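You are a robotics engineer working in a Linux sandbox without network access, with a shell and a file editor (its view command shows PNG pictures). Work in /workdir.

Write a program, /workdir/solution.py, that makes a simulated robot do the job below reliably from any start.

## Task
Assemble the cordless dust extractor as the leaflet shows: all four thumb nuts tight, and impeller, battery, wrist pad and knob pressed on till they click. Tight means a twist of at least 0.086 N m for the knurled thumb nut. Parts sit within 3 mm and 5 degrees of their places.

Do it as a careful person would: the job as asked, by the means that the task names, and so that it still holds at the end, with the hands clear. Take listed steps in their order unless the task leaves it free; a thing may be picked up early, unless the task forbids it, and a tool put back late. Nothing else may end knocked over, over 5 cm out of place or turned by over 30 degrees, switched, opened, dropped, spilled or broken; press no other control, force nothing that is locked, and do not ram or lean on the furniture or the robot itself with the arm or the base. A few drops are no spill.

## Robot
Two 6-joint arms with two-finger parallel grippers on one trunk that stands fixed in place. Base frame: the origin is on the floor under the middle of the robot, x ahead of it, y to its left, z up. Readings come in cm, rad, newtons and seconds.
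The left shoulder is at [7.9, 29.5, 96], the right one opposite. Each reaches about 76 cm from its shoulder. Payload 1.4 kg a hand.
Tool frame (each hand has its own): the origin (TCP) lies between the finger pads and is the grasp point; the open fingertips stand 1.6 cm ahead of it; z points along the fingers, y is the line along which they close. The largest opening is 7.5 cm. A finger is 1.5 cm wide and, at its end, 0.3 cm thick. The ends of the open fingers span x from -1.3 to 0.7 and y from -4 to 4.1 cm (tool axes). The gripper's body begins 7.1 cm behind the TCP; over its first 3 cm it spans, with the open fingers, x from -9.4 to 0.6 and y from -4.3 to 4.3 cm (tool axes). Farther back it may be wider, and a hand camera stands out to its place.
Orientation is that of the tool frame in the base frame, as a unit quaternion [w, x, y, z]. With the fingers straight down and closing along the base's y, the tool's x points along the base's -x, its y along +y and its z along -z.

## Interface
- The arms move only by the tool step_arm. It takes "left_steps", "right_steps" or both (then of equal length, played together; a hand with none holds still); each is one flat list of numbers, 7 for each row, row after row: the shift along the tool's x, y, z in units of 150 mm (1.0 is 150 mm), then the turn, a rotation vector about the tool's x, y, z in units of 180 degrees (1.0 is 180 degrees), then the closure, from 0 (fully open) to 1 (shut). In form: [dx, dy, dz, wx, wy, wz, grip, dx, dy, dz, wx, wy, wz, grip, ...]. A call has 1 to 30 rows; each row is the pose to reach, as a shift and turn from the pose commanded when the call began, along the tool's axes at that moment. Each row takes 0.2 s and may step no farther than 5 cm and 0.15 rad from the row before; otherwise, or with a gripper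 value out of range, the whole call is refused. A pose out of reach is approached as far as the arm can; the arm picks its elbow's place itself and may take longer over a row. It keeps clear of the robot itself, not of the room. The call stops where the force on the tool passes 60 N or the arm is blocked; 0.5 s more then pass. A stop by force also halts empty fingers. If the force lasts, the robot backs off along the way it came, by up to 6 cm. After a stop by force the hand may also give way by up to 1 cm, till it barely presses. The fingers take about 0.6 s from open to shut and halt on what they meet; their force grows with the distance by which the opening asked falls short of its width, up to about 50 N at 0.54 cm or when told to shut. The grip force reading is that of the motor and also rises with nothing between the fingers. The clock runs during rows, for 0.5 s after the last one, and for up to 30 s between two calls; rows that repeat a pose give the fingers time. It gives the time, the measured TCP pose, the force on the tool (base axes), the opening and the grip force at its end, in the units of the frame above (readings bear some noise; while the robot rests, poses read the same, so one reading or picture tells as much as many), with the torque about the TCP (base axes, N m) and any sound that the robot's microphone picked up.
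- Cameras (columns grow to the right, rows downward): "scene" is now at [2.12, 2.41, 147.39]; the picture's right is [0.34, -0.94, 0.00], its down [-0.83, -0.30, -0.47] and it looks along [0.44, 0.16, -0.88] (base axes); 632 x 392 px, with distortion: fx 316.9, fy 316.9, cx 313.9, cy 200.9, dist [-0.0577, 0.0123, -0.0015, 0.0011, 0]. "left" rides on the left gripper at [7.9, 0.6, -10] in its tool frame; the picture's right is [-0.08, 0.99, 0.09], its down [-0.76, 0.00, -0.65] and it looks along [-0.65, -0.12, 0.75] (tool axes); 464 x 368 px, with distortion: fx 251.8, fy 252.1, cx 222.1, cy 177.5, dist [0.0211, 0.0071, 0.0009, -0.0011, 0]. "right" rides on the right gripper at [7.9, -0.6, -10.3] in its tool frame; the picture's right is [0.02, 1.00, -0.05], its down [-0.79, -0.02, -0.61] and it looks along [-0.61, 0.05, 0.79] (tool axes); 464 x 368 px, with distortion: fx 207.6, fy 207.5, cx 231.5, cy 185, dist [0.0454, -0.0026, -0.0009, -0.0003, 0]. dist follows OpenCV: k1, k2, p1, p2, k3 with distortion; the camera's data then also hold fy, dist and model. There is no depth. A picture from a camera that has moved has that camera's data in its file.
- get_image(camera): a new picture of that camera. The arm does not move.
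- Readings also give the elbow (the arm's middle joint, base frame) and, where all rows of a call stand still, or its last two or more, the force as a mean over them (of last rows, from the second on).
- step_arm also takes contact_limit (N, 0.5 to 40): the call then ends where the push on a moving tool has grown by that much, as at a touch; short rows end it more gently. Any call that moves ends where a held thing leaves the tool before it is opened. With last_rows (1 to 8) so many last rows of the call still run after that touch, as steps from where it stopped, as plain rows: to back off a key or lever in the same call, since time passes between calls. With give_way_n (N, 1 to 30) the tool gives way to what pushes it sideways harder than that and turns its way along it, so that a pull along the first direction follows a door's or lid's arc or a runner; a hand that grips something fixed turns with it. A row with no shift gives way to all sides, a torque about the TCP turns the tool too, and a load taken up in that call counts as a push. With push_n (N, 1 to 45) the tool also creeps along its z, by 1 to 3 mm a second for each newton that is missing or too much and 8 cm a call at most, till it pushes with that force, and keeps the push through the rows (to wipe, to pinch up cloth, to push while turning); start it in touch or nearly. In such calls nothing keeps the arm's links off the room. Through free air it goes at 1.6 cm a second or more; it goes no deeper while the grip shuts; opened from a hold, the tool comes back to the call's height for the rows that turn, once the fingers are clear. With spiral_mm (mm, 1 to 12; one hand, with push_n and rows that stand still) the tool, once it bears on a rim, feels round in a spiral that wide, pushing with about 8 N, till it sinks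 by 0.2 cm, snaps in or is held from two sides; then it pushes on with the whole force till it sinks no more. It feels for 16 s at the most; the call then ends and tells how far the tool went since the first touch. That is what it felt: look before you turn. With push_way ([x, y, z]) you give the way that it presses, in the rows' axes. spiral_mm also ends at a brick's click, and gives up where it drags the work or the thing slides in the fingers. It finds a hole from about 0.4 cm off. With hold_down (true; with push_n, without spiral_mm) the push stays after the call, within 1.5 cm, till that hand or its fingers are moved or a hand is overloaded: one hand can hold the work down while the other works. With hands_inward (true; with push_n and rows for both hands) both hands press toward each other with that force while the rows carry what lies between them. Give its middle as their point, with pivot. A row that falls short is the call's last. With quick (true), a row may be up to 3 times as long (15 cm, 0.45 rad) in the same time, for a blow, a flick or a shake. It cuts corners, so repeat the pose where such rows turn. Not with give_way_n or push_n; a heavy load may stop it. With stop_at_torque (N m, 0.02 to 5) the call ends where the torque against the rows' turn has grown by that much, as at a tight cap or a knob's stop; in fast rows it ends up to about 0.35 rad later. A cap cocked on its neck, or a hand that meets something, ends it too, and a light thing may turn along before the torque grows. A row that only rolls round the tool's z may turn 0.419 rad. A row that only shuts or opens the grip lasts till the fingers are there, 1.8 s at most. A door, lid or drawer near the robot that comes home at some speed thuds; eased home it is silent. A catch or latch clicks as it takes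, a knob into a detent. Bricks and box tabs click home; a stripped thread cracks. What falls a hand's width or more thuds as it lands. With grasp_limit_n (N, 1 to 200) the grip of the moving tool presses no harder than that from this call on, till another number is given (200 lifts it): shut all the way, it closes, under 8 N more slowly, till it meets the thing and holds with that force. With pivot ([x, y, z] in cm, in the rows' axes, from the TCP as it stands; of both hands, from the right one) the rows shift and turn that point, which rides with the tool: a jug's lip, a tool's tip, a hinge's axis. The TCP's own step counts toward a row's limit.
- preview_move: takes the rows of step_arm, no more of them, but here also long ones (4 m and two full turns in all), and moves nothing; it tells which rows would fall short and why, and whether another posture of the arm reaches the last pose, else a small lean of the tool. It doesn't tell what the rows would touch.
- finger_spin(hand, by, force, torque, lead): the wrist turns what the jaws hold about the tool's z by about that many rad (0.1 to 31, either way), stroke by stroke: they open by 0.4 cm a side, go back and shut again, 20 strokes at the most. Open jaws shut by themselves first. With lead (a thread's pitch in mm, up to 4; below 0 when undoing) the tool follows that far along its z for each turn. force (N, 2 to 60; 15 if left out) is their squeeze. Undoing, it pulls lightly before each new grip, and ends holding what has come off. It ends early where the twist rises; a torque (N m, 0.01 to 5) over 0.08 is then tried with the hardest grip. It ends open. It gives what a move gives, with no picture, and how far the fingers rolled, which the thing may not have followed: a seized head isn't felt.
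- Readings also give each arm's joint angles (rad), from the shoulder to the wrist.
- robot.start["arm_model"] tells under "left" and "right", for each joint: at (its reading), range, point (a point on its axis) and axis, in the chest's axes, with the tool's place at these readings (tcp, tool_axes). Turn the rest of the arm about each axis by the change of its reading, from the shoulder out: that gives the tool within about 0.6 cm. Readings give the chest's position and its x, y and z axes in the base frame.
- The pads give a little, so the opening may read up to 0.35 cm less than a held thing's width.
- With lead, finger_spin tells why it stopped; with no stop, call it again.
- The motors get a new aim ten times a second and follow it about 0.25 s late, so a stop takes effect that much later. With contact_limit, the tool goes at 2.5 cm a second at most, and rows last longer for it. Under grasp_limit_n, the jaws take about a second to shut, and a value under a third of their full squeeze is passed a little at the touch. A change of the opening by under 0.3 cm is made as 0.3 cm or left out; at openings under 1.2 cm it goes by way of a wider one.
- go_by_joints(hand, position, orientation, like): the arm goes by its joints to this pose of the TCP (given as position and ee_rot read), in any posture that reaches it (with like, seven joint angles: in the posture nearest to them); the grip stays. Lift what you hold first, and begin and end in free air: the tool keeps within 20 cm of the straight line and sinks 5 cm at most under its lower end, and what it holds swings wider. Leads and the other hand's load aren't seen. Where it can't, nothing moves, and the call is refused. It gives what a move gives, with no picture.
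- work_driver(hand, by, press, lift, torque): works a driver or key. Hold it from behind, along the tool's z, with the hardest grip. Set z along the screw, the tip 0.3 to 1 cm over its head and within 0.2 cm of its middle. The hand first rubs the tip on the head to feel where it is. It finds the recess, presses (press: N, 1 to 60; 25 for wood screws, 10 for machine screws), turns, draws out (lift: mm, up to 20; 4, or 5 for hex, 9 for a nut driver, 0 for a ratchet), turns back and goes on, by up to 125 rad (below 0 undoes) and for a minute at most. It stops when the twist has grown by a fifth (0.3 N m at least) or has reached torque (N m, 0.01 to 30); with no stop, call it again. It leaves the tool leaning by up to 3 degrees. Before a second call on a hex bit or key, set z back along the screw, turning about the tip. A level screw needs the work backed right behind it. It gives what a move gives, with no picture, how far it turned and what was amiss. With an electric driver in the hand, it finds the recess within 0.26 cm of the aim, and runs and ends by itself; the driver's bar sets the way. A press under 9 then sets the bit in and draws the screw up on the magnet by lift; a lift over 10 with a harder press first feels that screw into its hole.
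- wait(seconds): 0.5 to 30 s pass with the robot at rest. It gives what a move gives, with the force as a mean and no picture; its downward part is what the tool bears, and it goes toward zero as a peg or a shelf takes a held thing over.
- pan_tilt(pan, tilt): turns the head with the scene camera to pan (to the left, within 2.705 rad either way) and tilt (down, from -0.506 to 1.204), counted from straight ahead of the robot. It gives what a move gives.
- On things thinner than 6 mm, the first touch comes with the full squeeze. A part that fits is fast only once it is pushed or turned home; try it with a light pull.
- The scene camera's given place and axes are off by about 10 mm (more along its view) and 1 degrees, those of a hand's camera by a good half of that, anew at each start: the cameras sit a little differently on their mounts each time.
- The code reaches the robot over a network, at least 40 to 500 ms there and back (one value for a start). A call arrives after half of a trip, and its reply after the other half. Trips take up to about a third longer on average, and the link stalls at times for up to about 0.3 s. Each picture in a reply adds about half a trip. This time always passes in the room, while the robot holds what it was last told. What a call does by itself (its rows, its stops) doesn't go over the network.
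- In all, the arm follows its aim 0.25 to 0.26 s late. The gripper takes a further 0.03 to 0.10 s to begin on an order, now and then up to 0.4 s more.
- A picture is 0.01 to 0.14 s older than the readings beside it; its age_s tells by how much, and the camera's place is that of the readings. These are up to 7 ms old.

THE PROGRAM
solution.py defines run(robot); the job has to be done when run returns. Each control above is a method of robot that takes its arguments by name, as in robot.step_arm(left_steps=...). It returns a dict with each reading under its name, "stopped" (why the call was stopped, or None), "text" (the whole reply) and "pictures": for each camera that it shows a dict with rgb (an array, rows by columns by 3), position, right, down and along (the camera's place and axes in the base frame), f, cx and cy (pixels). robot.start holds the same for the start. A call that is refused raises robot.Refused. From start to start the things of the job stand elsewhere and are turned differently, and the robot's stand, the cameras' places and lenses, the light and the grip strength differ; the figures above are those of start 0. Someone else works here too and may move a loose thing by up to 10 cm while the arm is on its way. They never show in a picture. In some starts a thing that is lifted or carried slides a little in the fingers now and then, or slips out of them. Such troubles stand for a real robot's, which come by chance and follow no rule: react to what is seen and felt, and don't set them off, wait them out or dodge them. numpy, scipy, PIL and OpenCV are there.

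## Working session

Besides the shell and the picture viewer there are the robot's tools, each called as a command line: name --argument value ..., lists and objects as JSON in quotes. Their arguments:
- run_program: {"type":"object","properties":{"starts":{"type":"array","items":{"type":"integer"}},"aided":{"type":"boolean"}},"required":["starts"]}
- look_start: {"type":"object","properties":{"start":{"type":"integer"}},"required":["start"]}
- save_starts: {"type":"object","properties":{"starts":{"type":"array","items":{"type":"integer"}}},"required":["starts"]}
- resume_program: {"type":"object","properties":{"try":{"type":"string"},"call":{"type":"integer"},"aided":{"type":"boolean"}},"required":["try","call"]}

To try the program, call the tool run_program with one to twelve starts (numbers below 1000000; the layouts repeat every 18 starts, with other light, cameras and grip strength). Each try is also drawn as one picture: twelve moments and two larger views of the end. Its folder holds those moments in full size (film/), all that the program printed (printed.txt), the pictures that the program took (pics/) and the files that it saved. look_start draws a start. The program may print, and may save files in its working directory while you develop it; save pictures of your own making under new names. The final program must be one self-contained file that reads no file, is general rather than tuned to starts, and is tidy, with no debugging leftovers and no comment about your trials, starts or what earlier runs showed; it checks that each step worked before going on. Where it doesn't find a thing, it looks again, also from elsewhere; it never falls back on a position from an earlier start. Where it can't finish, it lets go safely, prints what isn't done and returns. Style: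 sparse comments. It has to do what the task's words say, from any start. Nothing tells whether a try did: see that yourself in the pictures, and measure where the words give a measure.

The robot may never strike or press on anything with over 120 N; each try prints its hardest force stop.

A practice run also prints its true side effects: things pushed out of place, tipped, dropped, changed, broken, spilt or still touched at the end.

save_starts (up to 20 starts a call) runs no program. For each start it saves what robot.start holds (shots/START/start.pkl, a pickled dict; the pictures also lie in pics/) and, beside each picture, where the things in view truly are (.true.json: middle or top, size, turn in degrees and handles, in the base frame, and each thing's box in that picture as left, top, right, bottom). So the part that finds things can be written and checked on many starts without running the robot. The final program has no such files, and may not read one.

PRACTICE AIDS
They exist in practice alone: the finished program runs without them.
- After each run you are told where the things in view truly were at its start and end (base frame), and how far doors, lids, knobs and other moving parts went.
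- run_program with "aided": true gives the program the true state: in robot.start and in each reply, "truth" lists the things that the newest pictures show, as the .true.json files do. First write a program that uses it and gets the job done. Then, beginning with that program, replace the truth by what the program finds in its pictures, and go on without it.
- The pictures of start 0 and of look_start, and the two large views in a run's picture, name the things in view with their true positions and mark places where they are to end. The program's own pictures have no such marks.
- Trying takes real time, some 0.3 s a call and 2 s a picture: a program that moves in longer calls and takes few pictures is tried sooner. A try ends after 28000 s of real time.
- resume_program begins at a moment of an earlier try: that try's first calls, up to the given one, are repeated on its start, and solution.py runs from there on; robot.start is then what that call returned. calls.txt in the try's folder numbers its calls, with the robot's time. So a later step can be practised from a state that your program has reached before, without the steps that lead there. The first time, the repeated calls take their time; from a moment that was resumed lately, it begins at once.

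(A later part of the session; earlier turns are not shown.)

```bash
cd /workdir && cat src/a_geom.py src/c_parts.py
```

```text
"""Assembles the cordless dust extractor. Lengths are in cm, poses are 4x4 matrices."""
import contextlib
import copy
import dataclasses
import functools
import itertools

import cv2
import numpy as np
from scipy.spatial import ConvexHull

DEG = np.pi / 180
UP = np.array([0.0, 0.0, 1.0])
norm = np.linalg.norm


# ---------------------------------------------------------------- geometry

def rot(vector):
    return cv2.Rodrigues(np.asarray(vector, float))[0]


def rotvec(R):
    v = np.array([R[2, 1] - R[1, 2], R[0, 2] - R[2, 0], R[1, 0] - R[0, 1]]) / 2
    return v if v @ v < 1e-8 and np.trace(R) > 0 else cv2.Rodrigues(R)[0].ravel()


def rot_z(angle):
    return rot([0, 0, angle])


def pose(R=None, p=(0, 0, 0)):
    T = np.eye(4)
    if R is not None:
        T[:3, :3] = R
    T[:3, 3] = p
    return T


def shift(x=0.0, y=0.0, z=0.0):
    return pose(p=(x, y, z))


def spin(angle):
    return pose(rot_z(angle))


def inv(T):
    return pose(T[:3, :3].T, -T[:3, :3].T @ T[:3, 3])


def apply(T, points):
    return np.asarray(points, float) @ T[:3, :3].T + T[:3, 3]


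def nudge(T, step):
    """T shifted by step[:3] and turned about its own origin by step[3:], in the outer axes."""
    return pose(rot(step[3:]) @ T[:3, :3], T[:3, 3] + step[:3])


def gap(A, B):
    """The step that nudges B onto A."""
    return np.concatenate([A[:3, 3] - B[:3, 3], rotvec(A[:3, :3] @ B[:3, :3].T)])


def yaw_of(T):
    return np.arctan2(T[1, 0] - T[0, 1], T[0, 0] + T[1, 1])


def tilt_of(T):
    return np.arccos(np.clip(T[2, 2], -1, 1))


def wrap(angle, period=2 * np.pi):
    return (angle + period / 2) % period - period / 2


def unit(v):
    return v / (norm(v, axis=-1, keepdims=True) + 1e-12)


def off_line(point, a, b):
    return norm(np.cross(point - a, unit(b - a)))


def from_quaternion(q):
    v = np.asarray(q[1:], float)
    return rot(unit(v) * 2 * np.arctan2(norm(v), q[0]))


def to_quaternion(R):
    v = rotvec(R)
    return [float(x) for x in (np.cos(norm(v) / 2), *(unit(v) * np.sin(norm(v) / 2)))]


def spread(xy, z, tilt, yaw):
    """Information matrix of a pose from its standard deviations (cm, degrees)."""
    return np.diag(np.array([xy, xy, z, tilt * DEG, tilt * DEG, yaw * DEG]) ** -2.0)


# ---------------------------------------------------------------- the parts, each with its origin under its middle

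FAN, BAY, SHAFT = (0.0, 2.6), (-2.0, -6.2), (4.6, -6.2)
DECK, PLATE, STUD_TOP, SHAFT_TOP = 1.4, 1.9, 5.95, 2.6
HOLES = [(x, y) for x in (-3.575, 3.575) for y in (-3.575, 3.575)]
STUDS = [(FAN[0] + x, FAN[1] + y) for x, y in HOLES]


def chassis_shape():
    plate = [oblong(half, half, z, FAN) for half, z in ((5.45, DECK), (5.45, 1.76), (5.33, PLATE))]
    shape = [block(6.7, 9.2, DECK - 0.01, DECK, "light", corner=0.8, step=0.35),
             block(6.6, 9.1, 0, DECK - 0.1, corner=0.8, step=1), Solid(np.vstack(plate), "dark", step=0.3)]
    for s in (1, -1):
        shape += [block(0.15, 2.2, DECK, 2.5, "dark", (BAY[0] + 3.65 * s, BAY[1])),
                  block(0.5, 0.3, DECK, DECK + 0.02, "brass", (-4.5, BAY[1] + 0.8 * s), marking=True)]
        shape += [block(1.2, 0.15, DECK, 2.5, "dark", (BAY[0] + 2.6 * s, BAY[1] + 2.05 * t)) for t in (1, -1)]
    return shape + [drum(0.2, PLATE, STUD_TOP, at=at, n=6) for at in STUDS] + [drum(0.3, DECK, SHAFT_TOP, at=SHAFT, n=6)]


@functools.lru_cache(64)
def finger_shape(width):
    cuts = [[(x, y + width / 2, z) for x in xs for y in ys] for z, xs, ys in (
        (1.37, (-0.61, 0.64), (0, 0.276)), (-1.34, (-2.88, 0.65), (0.068, 0.758)), (-5.3, (-6.95, 0.666), (0.483, 2.41)))]
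    shape = []
    for s in (1, -1):
        tip, knuckle, root = np.array(cuts) * [1, s, 1]
        shape += [Solid([*tip, *knuckle], "dark", step=0.15),
                  Solid([*knuckle, *root], "dark", keep=lambda x, y, z: (x > 0) & (z > -4.5) | (z > -2), step=0.15)]
    return shape + [block(5.2, 5.5, -10, -5.3, at=(-4.4, 0), step=5)]


def four_sides(half, length, thickness):
    """Half sizes and middles of the four sides of a square."""
    return [((thickness, length)[::s], (half * t, 0)[::s]) for s in (1, -1) for t in (1, -1)]


def frame_shape():
    shape = [block(4, 4, 0, 2.5, "dark", corner=0.48, marking=True, step=0.25), drum(1.57, 0, 0.3),
             spot(3.76, 2.5, "mirror", n=64, step=0.4), spot(3.76, 0.01, "light", n=64, step=0.4),
             turned([(1.18, 0.75), (1.18, 1.56), (1.09, 1.65)], "orange")]
    for k in range(16):
        u = ring(1, 0, n=16)[[k - 1, k], :2]
        wall = np.vstack([u * 3.83, u * np.minimum(3.95 / abs(u).max(1), 5.4)[:, None]])
        shape.append(Solid([(*xy, z) for xy in wall for z in (0, 2.48)], step=3))
    return shape + [spot(0.24, 2.5, "dark", at) for at in HOLES]


def impeller_shape():
    blade = [(1.6, -0.58, 0.45), (1.6, 0.285, 1.63), *np.linspace((3.6, -0.3, 0.07), (3.6, 0.415, 1.6), 4)]
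    blade = [(r * np.cos(a), r * np.sin(a), z + d) for r, a, z in blade for d in (-0.04, 0.04)]
    return [turned([(1.6, 0), (1.6, 1.74), (1.35, 1.94)], "teal"), drum(0.99, 1.94, 3.15, "teal", n=16),
            *(Solid(apply(spin(k * 2 * np.pi / 7), blade), "teal", step=0.25) for k in range(7))]


def nut_shape():
    return [drum(0.48, 0, 0.36, "brass", step=0.1), drum(0.87, 0.36, 1.28, "brass", keep=lambda x, y, z: z < 1.25, step=0.1),
            drum(0.84, 1.27, 1.28, "mirror"), spot(0.21, 1.28, "dark", n=32), spot(0.21, 0.01, "dark", n=24)]


def battery_shape():
    levels = [(3.4 - d, 1.81 - d, 0.49 - d, h) for d, z in ((0.42, 0), (0.12, 0.12), (0, 0.42)) for h in (z, 1.9 - z)]
    return [rounded(levels, "blue"), patch(2.5, 1.31, 1.9, "light")]


def pad_shape():
    cushion = [(4.01, 2.39, 1.2, 2.27), (4.01, 2.39, 1.2, 2.85), (3.92, 2.29, 1.2, 3), (3.66, 2.02, 1.2, 3.3), (2.6, 1.3, 1, 3.5)]
    return [block(4.15, 2.54, 0, 2.27, "light", corner=0.4), rounded(cushion, "pink")]


def hood_shape():
    return [block(5.8, 5.8, 0, 8.4, "white", corner=0.5, marking=True, step=0.3), patch(5.5, 5.5, 8.4, "dark", corner=0.2, step=0.3),
            *(block(*half, 0, 8.38, at=at, step=1) for half, at in four_sides(5.66, 5.58, 0.12)),
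            *(block(*half, 6.76, 7.23, "pink", at, marking=True, step=0.5) for half, at in four_sides(5.8, 5.2, 0.005))]


def filter_shape():
    return [block(5.4, 5.4, 0, 0.9, "sky", corner=0.35, step=0.3), block(0.4, 2, 0.9, 2.1, "sky", marking=True),
            block(0.35, 1.9, 0.9, 2.05, step=1), *(patch(2.3, 5, 0.9, "paper", (x, 0), step=0.35) for x in (2.7, -2.7))]


def grille_shape():
    def off_spokes(x, y, z):
        return np.minimum(abs(x), abs(y)) > 0.45
    rings = ((5, "dark"), (4.63, "light"), (4.31, "dark"), (3.18, "light"), (2.86, "dark"))
    return [block(5.8, 5.8, 0.74, 0.75, "mirror", corner=0.5, step=0.3),
            drum(1.16, 0.75, 2.03, "dark", keep=lambda x, y, z: abs(z - 1.35) < 0.5, step=0.07),
            *(patch(half, half, 0.75, paint, keep=off_spokes, step=0.7) for half, paint in rings)]


@dataclasses.dataclass(frozen=True)
class Hold:
    """The fingers come down with slack to spare, their tips at (x, y) and facing yaw, and close across width.
    One that stays lift above the usual height is a makeshift, only good for moving a thing out of a corner."""
    width: float
    x: float = 0.0
    y: float = 0.0
    yaw: float = 0.0
    slack: float = 1.4
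    cost: float = 0.0
    lift: float = 0.0
    lean: float = 0.0
    give: float = 0.0

    @property
    def opening(self):
        return self.width + self.slack

    @property
    def letting_go(self):
        return self.width + min(self.slack, 0.8)

    def pose(self, floor, pitch):
        height = floor + self.lift + abs(np.sin(self.lean)) * self.opening / 2
        return pose(rot_z(self.yaw) @ rot([self.lean, 0, 0]), (self.x, self.y, height)) @ grip_pose(np.zeros(3), 0, pitch)


@dataclasses.dataclass(eq=False)
class Kind:
    """size: half length, half width, height, corner radius. fold: how many ways round it fits.
    floor: how high the fingertips hold it. give: how much narrower it may read in the grip."""
    name: str
    shape: list
    size: tuple
    holds: tuple = ()
    fold: int = 24
    floor: float = 0.0
    squeeze: float = 30.0
    give: float = 0.35
    boxes: tuple = ()
    count: int = 1

    @property
    def small(self):
        return self.size[0] < 2

    @property
    def headroom(self):
        return self.size[2] - self.floor + 1.5

    def turns(self):
        return np.array([spin(2 * np.pi * k / self.fold) for k in range(self.fold)])


def round_holds(width):
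    awkward = (0, 0, 0.35), (-0.4, 0, 0.35), (0, 0, 0.5), (-0.3, 0.2, 0.2), (-0.2, 0.4, 0.05), (0, 0.55, 0.01), (0, 0.7, 0.01)
    makeshifts = (Hold(width, x, 0.3 * lean, slack=0.7, cost=6 * lift + 9 * abs(lean), lift=lift, lean=lean)
                  for x, slant, lift in awkward for lean in {slant, -slant})
    return Hold(width), Hold(width, slack=0.7, cost=1), Hold(width, -0.4, slack=0.8, cost=2), *makeshifts


def hub_holds(width):
    return tuple(Hold(width, yaw=k * 15 * DEG) for k in range(6))


CHASSIS = Kind("chassis", chassis_shape(), (6.7, 9.2, 6, 0.8), fold=1, boxes=(
    ((0, 0), (6.7, 9.2, DECK, 0.8)), (FAN, (5.45, 5.45, PLATE, 0)), (SHAFT, (0.4, 0.4, SHAFT_TOP, 0.4)),
    *(((BAY[0] + x, BAY[1]), (0.15, 2.2, 2.5, 0)) for x in (-3.65, 3.65)), *((at, (0.2, 0.2, STUD_TOP, 0.2)) for at in STUDS)))
STUD = Kind("stud", [], (0.2, 0.2, STUD_TOP, 0.2), (Hold(0.4, slack=2),), floor=3.8, squeeze=25)
SPOT = Kind("spot", [], (0, 0, 1, 0), tuple(Hold(0, slack=0.3, cost=3 * abs(lean), lean=lean) for lean in np.arange(-3, 4) * 0.28))
DAMPER = Kind("damper", [turned([(0.6, 0.03), (0.7, 0.13), (0.7, 0.9), (0.6, 1)], "orange"), spot(0.23, 0.97, "dark", n=32)],
              (0.7, 0.7, 1, 0.7), round_holds(1.4), squeeze=13, give=0.8, count=4)
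NUT = Kind("thumb nut", nut_shape(), (0.88, 0.88, 1.3, 0.88), round_holds(1.75), squeeze=20, count=4)
KNOB = Kind("knob", [turned([(1.09, 0), (1.08, 1.36), (0.96, 1.48)], "dark"), spot(0.76, 1.48, "light", n=32)],
            (1.1, 1.1, 1.5, 1.1), round_holds(2.15))
FRAME = Kind("fan frame", frame_shape(), (4, 4, 2.5, 0.5), hub_holds(2.36), 4, floor=0.45, squeeze=40)
IMPELLER = Kind("impeller", impeller_shape(), (3.6, 3.6, 3.2, 3.6), (Hold(2.0),), floor=2.1, squeeze=45,
                boxes=(((0, 0), (3.6, 3.6, 1.7, 3.6)), ((0, 0), (1.3, 1.3, 3.2, 1.3))))
BATTERY = Kind("battery", battery_shape(), (3.45, 1.85, 1.9, 0.5),
               (Hold(3.7), Hold(3.7, slack=0.7, cost=1), Hold(6.85, yaw=np.pi / 2, slack=0.65, cost=2)), 2, floor=0.6)
PAD = Kind("wrist pad", pad_shape(), (4.15, 2.55, 3.5, 0.4), (Hold(5.1), Hold(5.1, slack=0.7, cost=1)), 2, floor=0.9)
HOOD = Kind("hood", hood_shape(), (5.8, 5.8, 8.4, 0.5),
            tuple(Hold(0.3, x, y) for x in (0, -2.5) for y in (5.65, -5.65)), 4, floor=6.7, squeeze=45,
            boxes=tuple((at, (*half, 8.4, 0)) for half, at in four_sides(5.65, 5.8, 0.15)))
FILTER = Kind("filter", filter_shape(), (5.4, 5.4, 2.2, 0.3),
              (Hold(0.8, yaw=np.pi / 2), Hold(4.0, slack=1, cost=2),
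               *(Hold(0.8, yaw=np.pi / 2, slack=1.1, cost=12 * abs(lean), lift=-0.1, lean=lean) for lean in (-0.35, -0.2, 0.2, 0.35))),
              2, floor=1.1, boxes=(((0, 0), (5.4, 5.4, 0.9, 0.3)), ((0, 0), (0.4, 2, 2.2, 0))))
GRILLE = Kind("grille", grille_shape(), (5.8, 5.8, 2.1, 0.5), hub_holds(2.3), 4, floor=0.9,
              boxes=(((0, 0), (5.8, 5.8, 0.75, 0.5)), ((0, 0), (1.2, 1.2, 2.1, 1.2))))
PEGS = [(-3.3, -17.5), *((-9.8, 12.8 + 4.57 * k) for k in range(4)), *((-9.4, -12.65 - 5.03 * k) for k in range(4))]
BOARD = Kind("board", [patch(14.36, 38.88, 0.9, "blue", step=0.5)], (14.5, 39, 0.9, 0), fold=2, boxes=(
    ((0, 0), (14.5, 39, 0.9, 0)), ((-1.3, 17), (1.3, 1.3, 1.3, 1.3)), *((at, (0.25, 0.25, 1.7, 0.25)) for at in PEGS)))
SHELF = Kind("robot's shelf", [block(16.4, 58, 0, 6.8, step=50)], (16.2, 58, 6.6, 0))


@dataclasses.dataclass(eq=False)
class Thing:
    """T is where it lies, as seen from eye. Held by hold, it has the pose grip in the tool; fitted, seat on the chassis."""
    kind: Kind
    T: np.ndarray
    eye: np.ndarray = None
    hold: Hold = None
    grip: np.ndarray = None
    seat: np.ndarray = None
    tries: int = 0
    turned: float = 0.0
    drag: float = 0.15

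    @property
    def body(self):
        return self.kind.shape, self.T

    @property
    def middle(self):
        return apply(self.T, [0, 0, self.kind.size[2] / 2])

    def fills(self, width):
        return max(self.hold.width - self.hold.give - self.kind.give, 0.08) < width < self.hold.width + 0.3
```

```bash
cd /workdir && cat src/b_vision.py src/d_kin.py
```

```text
# ---------------------------------------------------------------- shapes and outline fitting

# For each paint: the mix of R, G and B that is higher inside its outline than outside.
PAINTS = {
    "dark": (-.33, -.33, -.33), "light": (.33, .33, .33), "orange": (1, -1.1, 0), "brass": (.65, 0, -1.1),
    "teal": (-1, .7, .3), "blue": (-.6, -.4, 1), "sky": (-.7, 0, 1), "pink": (.8, -1.2, .4), "paper": (.2, -.3, -.6),
    "white": (0, .25, .75), "mirror": (0, 0, 0), "plain": (0, 0, 0),
}
PAINT_NAMES = list(PAINTS)
PAINT_MIX = np.array(list(PAINTS.values()), float)
MIRROR = PAINT_NAMES.index("mirror")


class Solid:
    """A convex piece of a thing. A marking hides nothing; keep picks the edge points to follow."""

    def __init__(self, corners, paint="plain", marking=False, keep=None, step=0.2):
        corners = np.asarray(corners, float)
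        self.paint = PAINT_NAMES.index(paint)
        self.marking = marking
        hull = ConvexHull(corners)
        self.planes = np.unique(hull.equations.round(5), axis=0)
        self.centre = corners.mean(0)
        self.radius = norm(corners - self.centre, axis=1).max()
        edges = []
        for i, (face, neighbours) in enumerate(zip(hull.simplices, hull.neighbors)):
            for k, j in enumerate(neighbours):
                one, other = hull.equations[i, :3], hull.equations[j, :3]
                if j > i and one @ other < 0.9999:
                    a, b = corners[np.delete(face, k)]
                    n = max(1, round(norm(b - a) / step)) if norm(b - a) > 0.03 else 0
                    edges += [(a + (b - a) * (m + 0.5) / n, unit(b - a), one, other) for m in range(n)]
        self.edges = np.array(edges)
        if paint == "plain":
            self.edges = self.edges[:0]
        elif keep is not None:
            self.edges = self.edges[keep(*self.edges[:, 0].T)]

    def moved(self, T):
        other = copy.copy(self)
        other.centre, other.planes = apply(T, self.centre), self.planes @ inv(T)
        other.edges = self.edges @ T[:3, :3].T + np.outer([1, 0, 0, 0], T[:3, 3])
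        return other

    def hit(self, eye, rays):
        """How far along each unit ray from eye this solid begins (inf where it is missed)."""
        reach = np.full(len(rays), np.inf)
        to_centre = self.centre - eye
        near = to_centre @ to_centre - (rays @ to_centre) ** 2 < self.radius ** 2
        if near.any():
            slope = rays[near] @ self.planes[:, :3].T + 1e-12
            t = -(self.planes[:, :3] @ eye + self.planes[:, 3]) / slope
            enter, leave = np.where(slope < 0, t, 0).max(1), np.where(slope > 0, t, np.inf).min(1)
            reach[near] = np.where(enter < leave, enter, np.inf)
        return reach


def ring(radius, z, at=(0, 0), n=32):
    a = np.arange(n) * 2 * np.pi / n
    return np.c_[at[0] + radius * np.cos(a), at[1] + radius * np.sin(a), np.full(n, z)]


def oblong(hx, hy, z, at=(0, 0), corner=0.0):
    a = np.linspace(0, np.pi / 2, 5 if corner else 1)
    quarter = np.c_[hx - corner + corner * np.cos(a), hy - corner + corner * np.sin(a)]
    xy = np.vstack([quarter * s for s in itertools.product((1, -1), repeat=2)]) + at
    return np.c_[xy, np.full(len(xy), z)]


def turned(profile, paint, n=32, **more):
    return Solid(np.vstack([ring(radius, z, n=n) for radius, z in profile]), paint, **more)


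def rounded(profile, paint, **more):
    return Solid(np.vstack([oblong(hx, hy, z, corner=corner) for hx, hy, corner, z in profile]), paint, **more)


def spot(radius, z, paint, at=(0, 0), n=16, **more):
    return drum(radius, z - 0.01, z, paint, at, n, marking=True, **more)


def patch(hx, hy, z, paint, at=(0, 0), corner=0.0, **more):
    return block(hx, hy, z - 0.01, z, paint, at, corner, marking=True, **more)


def drum(radius, z0, z1, paint="plain", at=(0, 0), n=32, **more):
    return Solid(np.vstack([ring(radius, z0, at, n), ring(radius, z1, at, n)]), paint, **more)


def block(hx, hy, z0, z1, paint="plain", at=(0, 0), corner=0.0, **more):
    return Solid(np.vstack([oblong(hx, hy, z0, at, corner), oblong(hx, hy, z1, at, corner)]), paint, **more)


class View:
    """A picture with its lens; T is the pose of the camera in the frame that things are given in."""

    def __init__(self, picture):
        self.rgb = np.asarray(picture["rgb"], np.float32)
        self.focal = np.array([picture["f"], picture.get("fy", picture["f"])])
        self.middle = np.array([picture["cx"], picture["cy"]])
        self.dist = np.asarray(picture.get("dist", np.zeros(5)), float)
        u, _, vt = np.linalg.svd(np.c_[picture["right"], picture["down"], picture["along"]])
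        self.given = pose(u @ vt, picture["position"])
        self.T = self.given
        self.slopes, self.fingers = {}, ([], np.eye(4))
        self.size = np.array(self.rgb.shape[1::-1])

    def project(self, points):
        c = (np.asarray(points, float) - self.T[:3, 3]) @ self.T[:3, :3]
        depth = np.maximum(c[..., 2], 1e-3)
        x, y = np.clip(c[..., 0] / depth, -2, 2), np.clip(c[..., 1] / depth, -2, 2)
        k1, k2, p1, p2, k3 = self.dist
        r2 = np.minimum(x * x + y * y, 2.6)
        k = 1 + r2 * (k1 + r2 * (k2 + r2 * k3))
        bent = np.stack([x * k + 2 * p1 * x * y + p2 * (r2 + 2 * x * x),
                         y * k + p1 * (r2 + 2 * y * y) + 2 * p2 * x * y], -1)
        return bent * self.focal + self.middle

    def rays(self, pixels):
        flat = ((np.asarray(pixels, float) - self.middle) / self.focal).reshape(-1, 1, 2)
        xy = cv2.undistortPoints(flat, np.eye(3), self.dist)[:, 0]
        return unit(np.c_[xy, np.ones(len(xy))]) @ self.T[:3, :3].T

    def on_level(self, pixels, z):
        rays = self.rays(pixels)
        return self.T[:3, 3] + rays * ((z - self.T[2, 3]) / np.minimum(rays[:, 2:], -1e-3))

    def inside(self, pixels, margin=3):
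        return ((pixels > margin) & (pixels < self.size - 1 - margin)).all(-1)

    def sample(self, pixels, image=None):
        grid = np.asarray(pixels, np.float32)
        return cv2.remap(self.rgb if image is None else image, grid, None, cv2.INTER_CUBIC,
                         borderMode=cv2.BORDER_REPLICATE)


def first_hit(eye, rays, bodies):
    """Distance to, and paint of, the nearest solid of bodies (pairs of shape and pose) on each ray."""
    reach, paint = np.full(len(rays), np.inf), np.full(len(rays), -1)
    for shape, T in bodies:
        local_eye, local_rays = (eye - T[:3, 3]) @ T[:3, :3], rays @ T[:3, :3]
        for solid in shape:
            if not solid.marking:
                t = solid.hit(local_eye, local_rays)
                paint[t < reach] = solid.paint
                reach = np.minimum(reach, t)
    return reach, paint


def outline(view, shape, T, others=()):
    """The visible outline of a shape: its own points, their outward pixel normals and their paints."""
    eye = apply(inv(T), view.T[:3, 3])
    rows = []
    for solid in shape:
        p, along, one, other = solid.edges.transpose(1, 0, 2)
        sight = p - eye
        rim = (one * sight).sum(1) * (other * sight).sum(1) < 0
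        out = unit(np.cross(along[rim], sight[rim]))
        out *= np.sign((out * (p[rim] - solid.centre)).sum(1))[:, None]
        rows.append(np.c_[p[rim], along[rim], out, np.tile([solid.paint, solid.marking], (rim.sum(), 1))])
    rows = np.vstack(rows)
    rows = rows[view.inside(view.project(apply(T, rows[:, :3])), 5)]
    p, along, out, paint, marking = rows[:, :3], rows[:, 3:6], rows[:, 6:9], rows[:, 9].astype(int), rows[:, 10] > 0
    depth = norm(p - eye, axis=1)
    pixel = (depth / view.focal[0])[:, None]
    seen = np.ones(len(p), bool)
    glaring = [solid for solid in shape if solid.paint == MIRROR]
    for offset, bodies in ((2.0, [(shape, T), *others]), (0.1, [(shape, T)]), (-2.0, [(glaring, T), *others])):
        reach, behind = first_hit(view.T[:3, 3], unit(p + offset * pixel * out - eye) @ T[:3, :3].T, bodies)
        seen &= reach > depth - 0.1 - 3 * abs(offset) * pixel[:, 0]
        if offset > 0:
            seen &= (behind != paint) | marking
    p, along, out = p[seen], along[seen], out[seen]
    at = view.project(apply(T, p))
    tangent = unit(view.project(apply(T, p + 0.01 * along)) - at)
    normal = tangent[:, ::-1] * [1, -1]
    normal *= np.sign((normal * (view.project(apply(T, p + 0.01 * out)) - at)).sum(1))[:, None]
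    return p, normal, paint[seen]


def edge_strength(view, at, normal, paint, steps):
    """How much each step along each normal looks like the edge of that paint (grey levels a pixel)."""
    line = at[:, None] + normal[:, None] * np.r_[steps[0] - 0.5, steps, steps[-1] + 0.5][:, None]
    side = (normal[:, ::-1] * [0.8, -0.8])[:, None]
    colour = (view.sample(line - side) + view.sample(line) + view.sample(line + side)) / 3
    fall = colour[:, :-2] - colour[:, 2:]
    strength = np.einsum("nsc,nc->ns", fall, PAINT_MIX[paint])
    strength[paint == MIRROR] = norm(fall[paint == MIRROR], axis=2) / 2
    return strength


def find_edges(view, at, normal, paint, reach):
    steps = np.arange(-reach - 1, reach + 1.01, 0.5)
    strength = edge_strength(view, at, normal, paint, steps)
    a, b, c = strength[:, :-2], strength[:, 1:-1], strength[:, 2:]
    merit = np.sqrt(np.maximum(b, 0)) * (b >= a) * (b > c) * np.exp(-0.5 * (steps[1:-1] / reach) ** 2)
    n, k = np.arange(len(at)), merit.argmax(1)
    a, b, c = a[n, k], b[n, k], c[n, k]
    offset = steps[k + 1] + 0.25 * np.clip((a - c) / np.minimum(a - 2 * b + c, -1e-6), -1, 1)
    return offset, np.clip((b - 2) / 8, 0, 1) * (merit[n, k] > 0)


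class Fit:
    """A shape's pose T from its outline in a view. info weighs it; share is the part of the outline found."""

    def __init__(self, view, shape, T, prior, others=(), reaches=(8, 5, 3, 2), mean=None):
        mean = T if mean is None else mean
        self.T, self.info, self.share, self.count, self.eye = T, np.zeros((6, 6)), 0.0, 0, view.T[:3, 3]
        for reach in reaches:
            p, normal, paint = outline(view, shape, T, others)
            if len(p) < 8:
                return
            at = view.project(apply(T, p))
            offset, trust = find_edges(view, at, normal, paint, reach)
            goal = (at * normal).sum(1) + offset
            for width in (1.0, 0.5, 0.3, 0.25):
                world = apply(T, p)
                now = (view.project(world) * normal).sum(1)
                slope = (((view.project(world + 1e-3 * np.eye(3)[:, None]) * normal).sum(2) - now) / 1e-3).T
                J = np.c_[slope, np.cross(world - T[:3, 3], slope)]
                miss = goal - now
                weight = trust / (1 + (miss / (width * reach)) ** 2) ** 2 / (0.3 * reach) ** 2
                info = J.T @ (J * weight[:, None])
                T = nudge(T, np.linalg.solve(info + prior, J.T @ (weight * miss) + prior @ gap(mean, T)))
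        found = (abs(miss) < 0.9) & (trust > 0.2)
        self.T, self.info, self.share, self.count = T, info, found.mean(), found.sum()
        self.points, self.normal, self.miss, self.trust = p, normal, miss, trust  #dev


def slopes(view, paint, blur):
    """Picture of the direction in which a paint fades, as complex numbers of length up to 1."""
    if (paint, blur) not in view.slopes:
        level = cv2.GaussianBlur(view.rgb @ PAINT_MIX[paint].astype(np.float32), (0, 0), blur)
        g = -(cv2.Sobel(level, -1, 1, 0) + 1j * cv2.Sobel(level, -1, 0, 1)) / 8
        view.slopes[paint, blur] = np.pad(g / (abs(g) + 4 / blur), 100)
    return view.slopes[paint, blur]


def match(view, shape, T, others, radius, blur=1.5, peaks=3):
    """Slides the outline over the picture by up to radius pixels; gives the best (score, pose) pairs."""
    p, normal, paint = outline(view, shape, T, others)
    if len(p) < 8:
        return []
    pick = np.linspace(0, len(p) - 1, min(len(p), 140)).astype(int)
    at = view.project(apply(T, p[pick])).round().astype(int) + 100
    r = int(min(radius, 99))
    score = np.zeros((2 * r + 1, 2 * r + 1), np.float32)
    for (u, v), n, k in zip(at, normal[pick], paint[pick]):
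        g = slopes(view, 0 if k == MIRROR else k, blur)[v - r:v + r + 1, u - r:u + r + 1]
        agree = g.real * np.float32(n[0]) + g.imag * np.float32(n[1])
        score += agree * (agree if k == MIRROR else np.maximum(agree, 0))
    score /= len(pick)
    middle = apply(T, p.mean(0))
    pixel, distance = view.project(middle), norm(middle - view.T[:3, 3])
    found = []
    for _ in range(peaks):
        v, u = np.unravel_index(score.argmax(), score.shape)
        moved = view.T[:3, 3] + view.rays(pixel + [u - r, v - r])[0] * distance
        found.append((float(score[v, u]), shift(*(moved - middle)) @ T))
        score[max(v - 4, 0):v + 5, max(u - 4, 0):u + 5] = 0
    return found


def merit(fit):
    return fit.share * fit.count ** 0.3


def search(view, shape, guesses, prior, others=(), radius=30, tries=3, reaches=(7, 4, 3, 2), blur=1.5):
    """The best fit of a shape near any of the guessed poses, or None."""
    found = sorted((m for T in guesses for m in match(view, shape, T, others, radius, blur)), key=lambda m: -m[0])
    fits = [Fit(view, shape, T, prior, others, reaches) for _, T in found[:tries]]
    return max(fits, key=merit, default=None)


def refine(view, shape, fit, prior, others=(), mean=None):
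    """Shakes a fit out of a wrong set of edges, by trying it shifted, nearer, farther, turned and tilted."""
    mean = fit.T if mean is None else mean
    ray = unit(fit.T[:3, 3] - fit.eye)
    across = unit(np.cross(ray, UP))
    ahead, still = np.cross(UP, across), np.zeros(3)
    shakes = [(0.4 * ahead, still), (0.8 * ahead, still), (0.6 * across, still), (0.7 * ray, still),
              (still, 0.05 * across), (0.5 * ray, 0.04 * across), (0.5 * ray, -0.04 * across), (still, 0.07 * UP)]
    while fit.share < 0.9:
        best = max((Fit(view, shape, nudge(fit.T, way * np.hstack(shake)), prior, others, (5, 3, 2, 2), mean)
                    for shake in shakes for way in (1, -1)), key=merit)
        if merit(best) <= 1.02 * merit(fit):
            break
        fit = best
    return fit

# ---------------------------------------------------------------- kinematics

JOINT_LOW = np.array([-2.583, -1.536, 0.36, -1.536, 0.035, -2.059])
JOINT_HIGH = np.array([3.019, 2.059, 3.054, 1.536, 3.107, 2.059])
JOINT_SQUARE = np.array([0, 0, 1, 1, 1, 0]) * np.pi / 2
LINKS = np.array([[2, 0, 0], [0, 0, 26.4], [24.5, 0, 6], [0, 0, -7.4], [0, 0, 0], [-4.4, 0, -16.63]])
FINGERS_DOWN = np.diag([-1.0, 1.0, -1.0])


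def shoulder(side):
    return np.array([6.0, 30.0 * side, 96.0])


def heading(side, point):
    return np.arctan2(*(point - shoulder(side))[1::-1])


def chain(side, q):
    """The tool's pose, and a point on and the direction of each joint's axis. side is 1 for the left arm."""
    own_axes = np.array([[0, 0, -side], [0, 1, 0], [0, 1, 0], [0, 1, 0], [side, 0, 0], [0, 0, side]], float)
    R, p, points, axes = np.eye(3), shoulder(side), [], []
    for axis, angle, link in zip(own_axes, q - JOINT_SQUARE, LINKS):
        points.append(p)
        axes.append(R @ axis)
        R = R @ rot(axis * angle)
        p = p + R @ link
    return pose(R @ FINGERS_DOWN, p), np.array(points), np.array(axes)


def forward(side, q):
    return chain(side, q)[0]


def jacobian(side, q, point=None):
    T, points, axes = chain(side, q)
    return np.c_[np.cross(axes, (T[:3, 3] if point is None else point) - points), axes].T


def inverse(side, T, margin=0.0):
    """Joint angles for a tool pose, or None where a joint would come within margin of its end."""
    M = T[:3, :3] @ FINGERS_DOWN
    wrist = T[:3, 3] - M @ LINKS[5] - shoulder(side)
    swing = np.arctan2(wrist[1], wrist[0])
    M = rot_z(-swing) @ M
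    pitch, sway, roll = np.arctan2(M[0, 2], M[2, 2]), -np.arcsin(np.clip(M[1, 2], -1, 1)), np.arctan2(M[1, 0], M[1, 1])
    out = np.hypot(*wrist[:2]) - LINKS[0, 0] - LINKS[3, 2] * np.sin(pitch)
    up = wrist[2] - LINKS[3, 2] * np.cos(pitch)
    upper, fore = norm(LINKS[1]), norm(LINKS[2])
    bend = (out * out + up * up - upper ** 2 - fore ** 2) / (2 * upper * fore)
    if abs(bend) > 1:
        return None
    bend = np.arccos(bend)
    lift = np.arctan2(out, up) - np.arctan2(fore * np.sin(bend), upper + fore * np.cos(bend))
    elbow = bend + np.arctan2(LINKS[2, 2], LINKS[2, 0])
    q = np.array([-side * swing, lift, elbow, pitch - lift - elbow + np.pi, side * sway + np.pi / 2, side * roll])
    return q if (q > JOINT_LOW + margin).all() and (q < JOINT_HIGH - margin).all() else None


def read_joints(hand, side, reply):
    """The joint angles of a reply, made finer by its tool pose."""
    q = np.delete(np.asarray(reply[hand + "_joint angles"], float), 2)
    told = pose(from_quaternion(reply[hand + "_ee_rot"]), reply[hand + "_position"])
    weight = np.repeat([1 / 0.012, 1 / 0.0007], 3)
    A = np.vstack([jacobian(side, q) * weight[:, None], np.eye(6) / 0.00033])
    return q + np.linalg.lstsq(A, np.r_[gap(told, forward(side, q)) * weight, np.zeros(6)], rcond=None)[0]


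class Calibration:
    """How an arm truly stands for its readings: its mount, joint zeros, sag, and the camera's mount."""

    USUAL = np.r_[0, 0, 0, 0, -0.01, 0, np.zeros(6), 0, 0.0012, 0.0005, 0.008, 0.015, 0.005, np.zeros(6)]
    SPREAD = np.r_[1.3, 1.3, 1.3, 0.007, 0.009, 0.015, 0.015, 0.02, 0.015, 0.04, 0.035, 0.04,
                   1e-4, 0.001, 0.001, 0.004, 0.01, 0.005, [0.6] * 3, [0.008] * 3]
    UNSTEADY = np.array([1.5, 0.9, 0.8, 1.5, 1.8, 1.8]) * 1e-3

    def __init__(self, side, mount):
        self.side, self.told_mount = side, mount
        self.x, self.cov = self.USUAL.copy(), np.diag(self.SPREAD ** 2)
        self.sightings, self.finger_fits = [], []

    @property
    def mount(self):
        return nudge(self.told_mount, self.x[18:])

    @property
    def base(self):
        return nudge(shift(*shoulder(self.side)), self.x[:6]) @ shift(*-shoulder(self.side))

    def weight(self, q):
        """The torque of the arm's own weight about each joint (N m)."""
        T, points, axes = chain(self.side, q)
        middles = np.vstack([(points[1:5] + points[2:]) / 2, apply(T, [-4, 0, -11])])
        masses = np.triu(np.tile([1.47, 0.98, 0.47, 0.4, 0.7], (6, 1)), -1)
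        lever = masses @ middles - masses.sum(1)[:, None] * points
        return 0.0981 * (lever[:, 0] * axes[:, 1] - lever[:, 1] * axes[:, 0])

    def tool(self, q):
        return self.base @ forward(self.side, q + self.x[6:12] + self.x[12:18] * self.weight(q))

    def joints(self, T, margin=0.0, rounds=2):
        """The readings at which the tool truly has the pose T, or None."""
        true = inverse(self.side, inv(self.base) @ T, -0.11)
        if true is None:
            return None
        q = true - self.x[6:12]
        for _ in range(rounds):
            q = true - self.x[6:12] - self.x[12:18] * self.weight(q)
        return q if (q > JOINT_LOW + margin).all() and (q < JOINT_HIGH - margin).all() else None

    def effect(self, q, point):
        """How a thing that the camera sees at point seems to move with each parameter."""
        def about(origin):
            return np.block([[np.eye(3), np.cross(point - origin, np.eye(3))], [np.zeros((3, 3)), np.eye(3)]])
        T, J = self.tool(q), jacobian(self.side, q, point)
        camera = about((T @ self.mount)[:3, 3]) @ np.kron(np.eye(2), T[:3, :3])
        return np.hstack([about(shoulder(self.side)), J, J * self.weight(q), camera])

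    def wobble(self, q, point):
        J = jacobian(self.side, q, point) * self.UNSTEADY
        return J @ J.T + np.diag([0.02 ** 2] * 3 + [0.001 ** 2] * 3)

    def add(self, q, view, fit, known):
        """Notes that a thing whose pose is known was seen as fit."""
        cov = np.linalg.inv(fit.info / 4 + spread(3, 3, 20, 20)) + self.wobble(q, known[:3, 3])
        self.sightings.append((q, inv(view.T) @ fit.T, np.linalg.inv(cov), known))

    def solve(self, rounds=3):
        for step in range(rounds):
            H = np.diag(self.SPREAD ** -2.0)
            g = H @ (self.USUAL - self.x)
            for q, seen, info, known in self.sightings:
                T = self.tool(q) @ self.mount @ seen
                A, miss = self.effect(q, T[:3, 3]), gap(known, T)
                trust = 1 / (1 + miss @ info @ miss / 30) if step else 1
                H += trust * A.T @ info @ A
                g += trust * A.T @ info @ miss
            for seen, info in self.finger_fits:
                T, A = self.mount @ seen, np.eye(6)
                A[:3, 3:] = np.cross(T[:3, 3] - self.mount[:3, 3], np.eye(3))
                H[18:, 18:] += A.T @ info @ A
                g[18:] += A.T @ info @ gap(np.eye(4), T)
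            self.cov = np.linalg.inv(H)
            self.x = self.x + self.cov @ g
```

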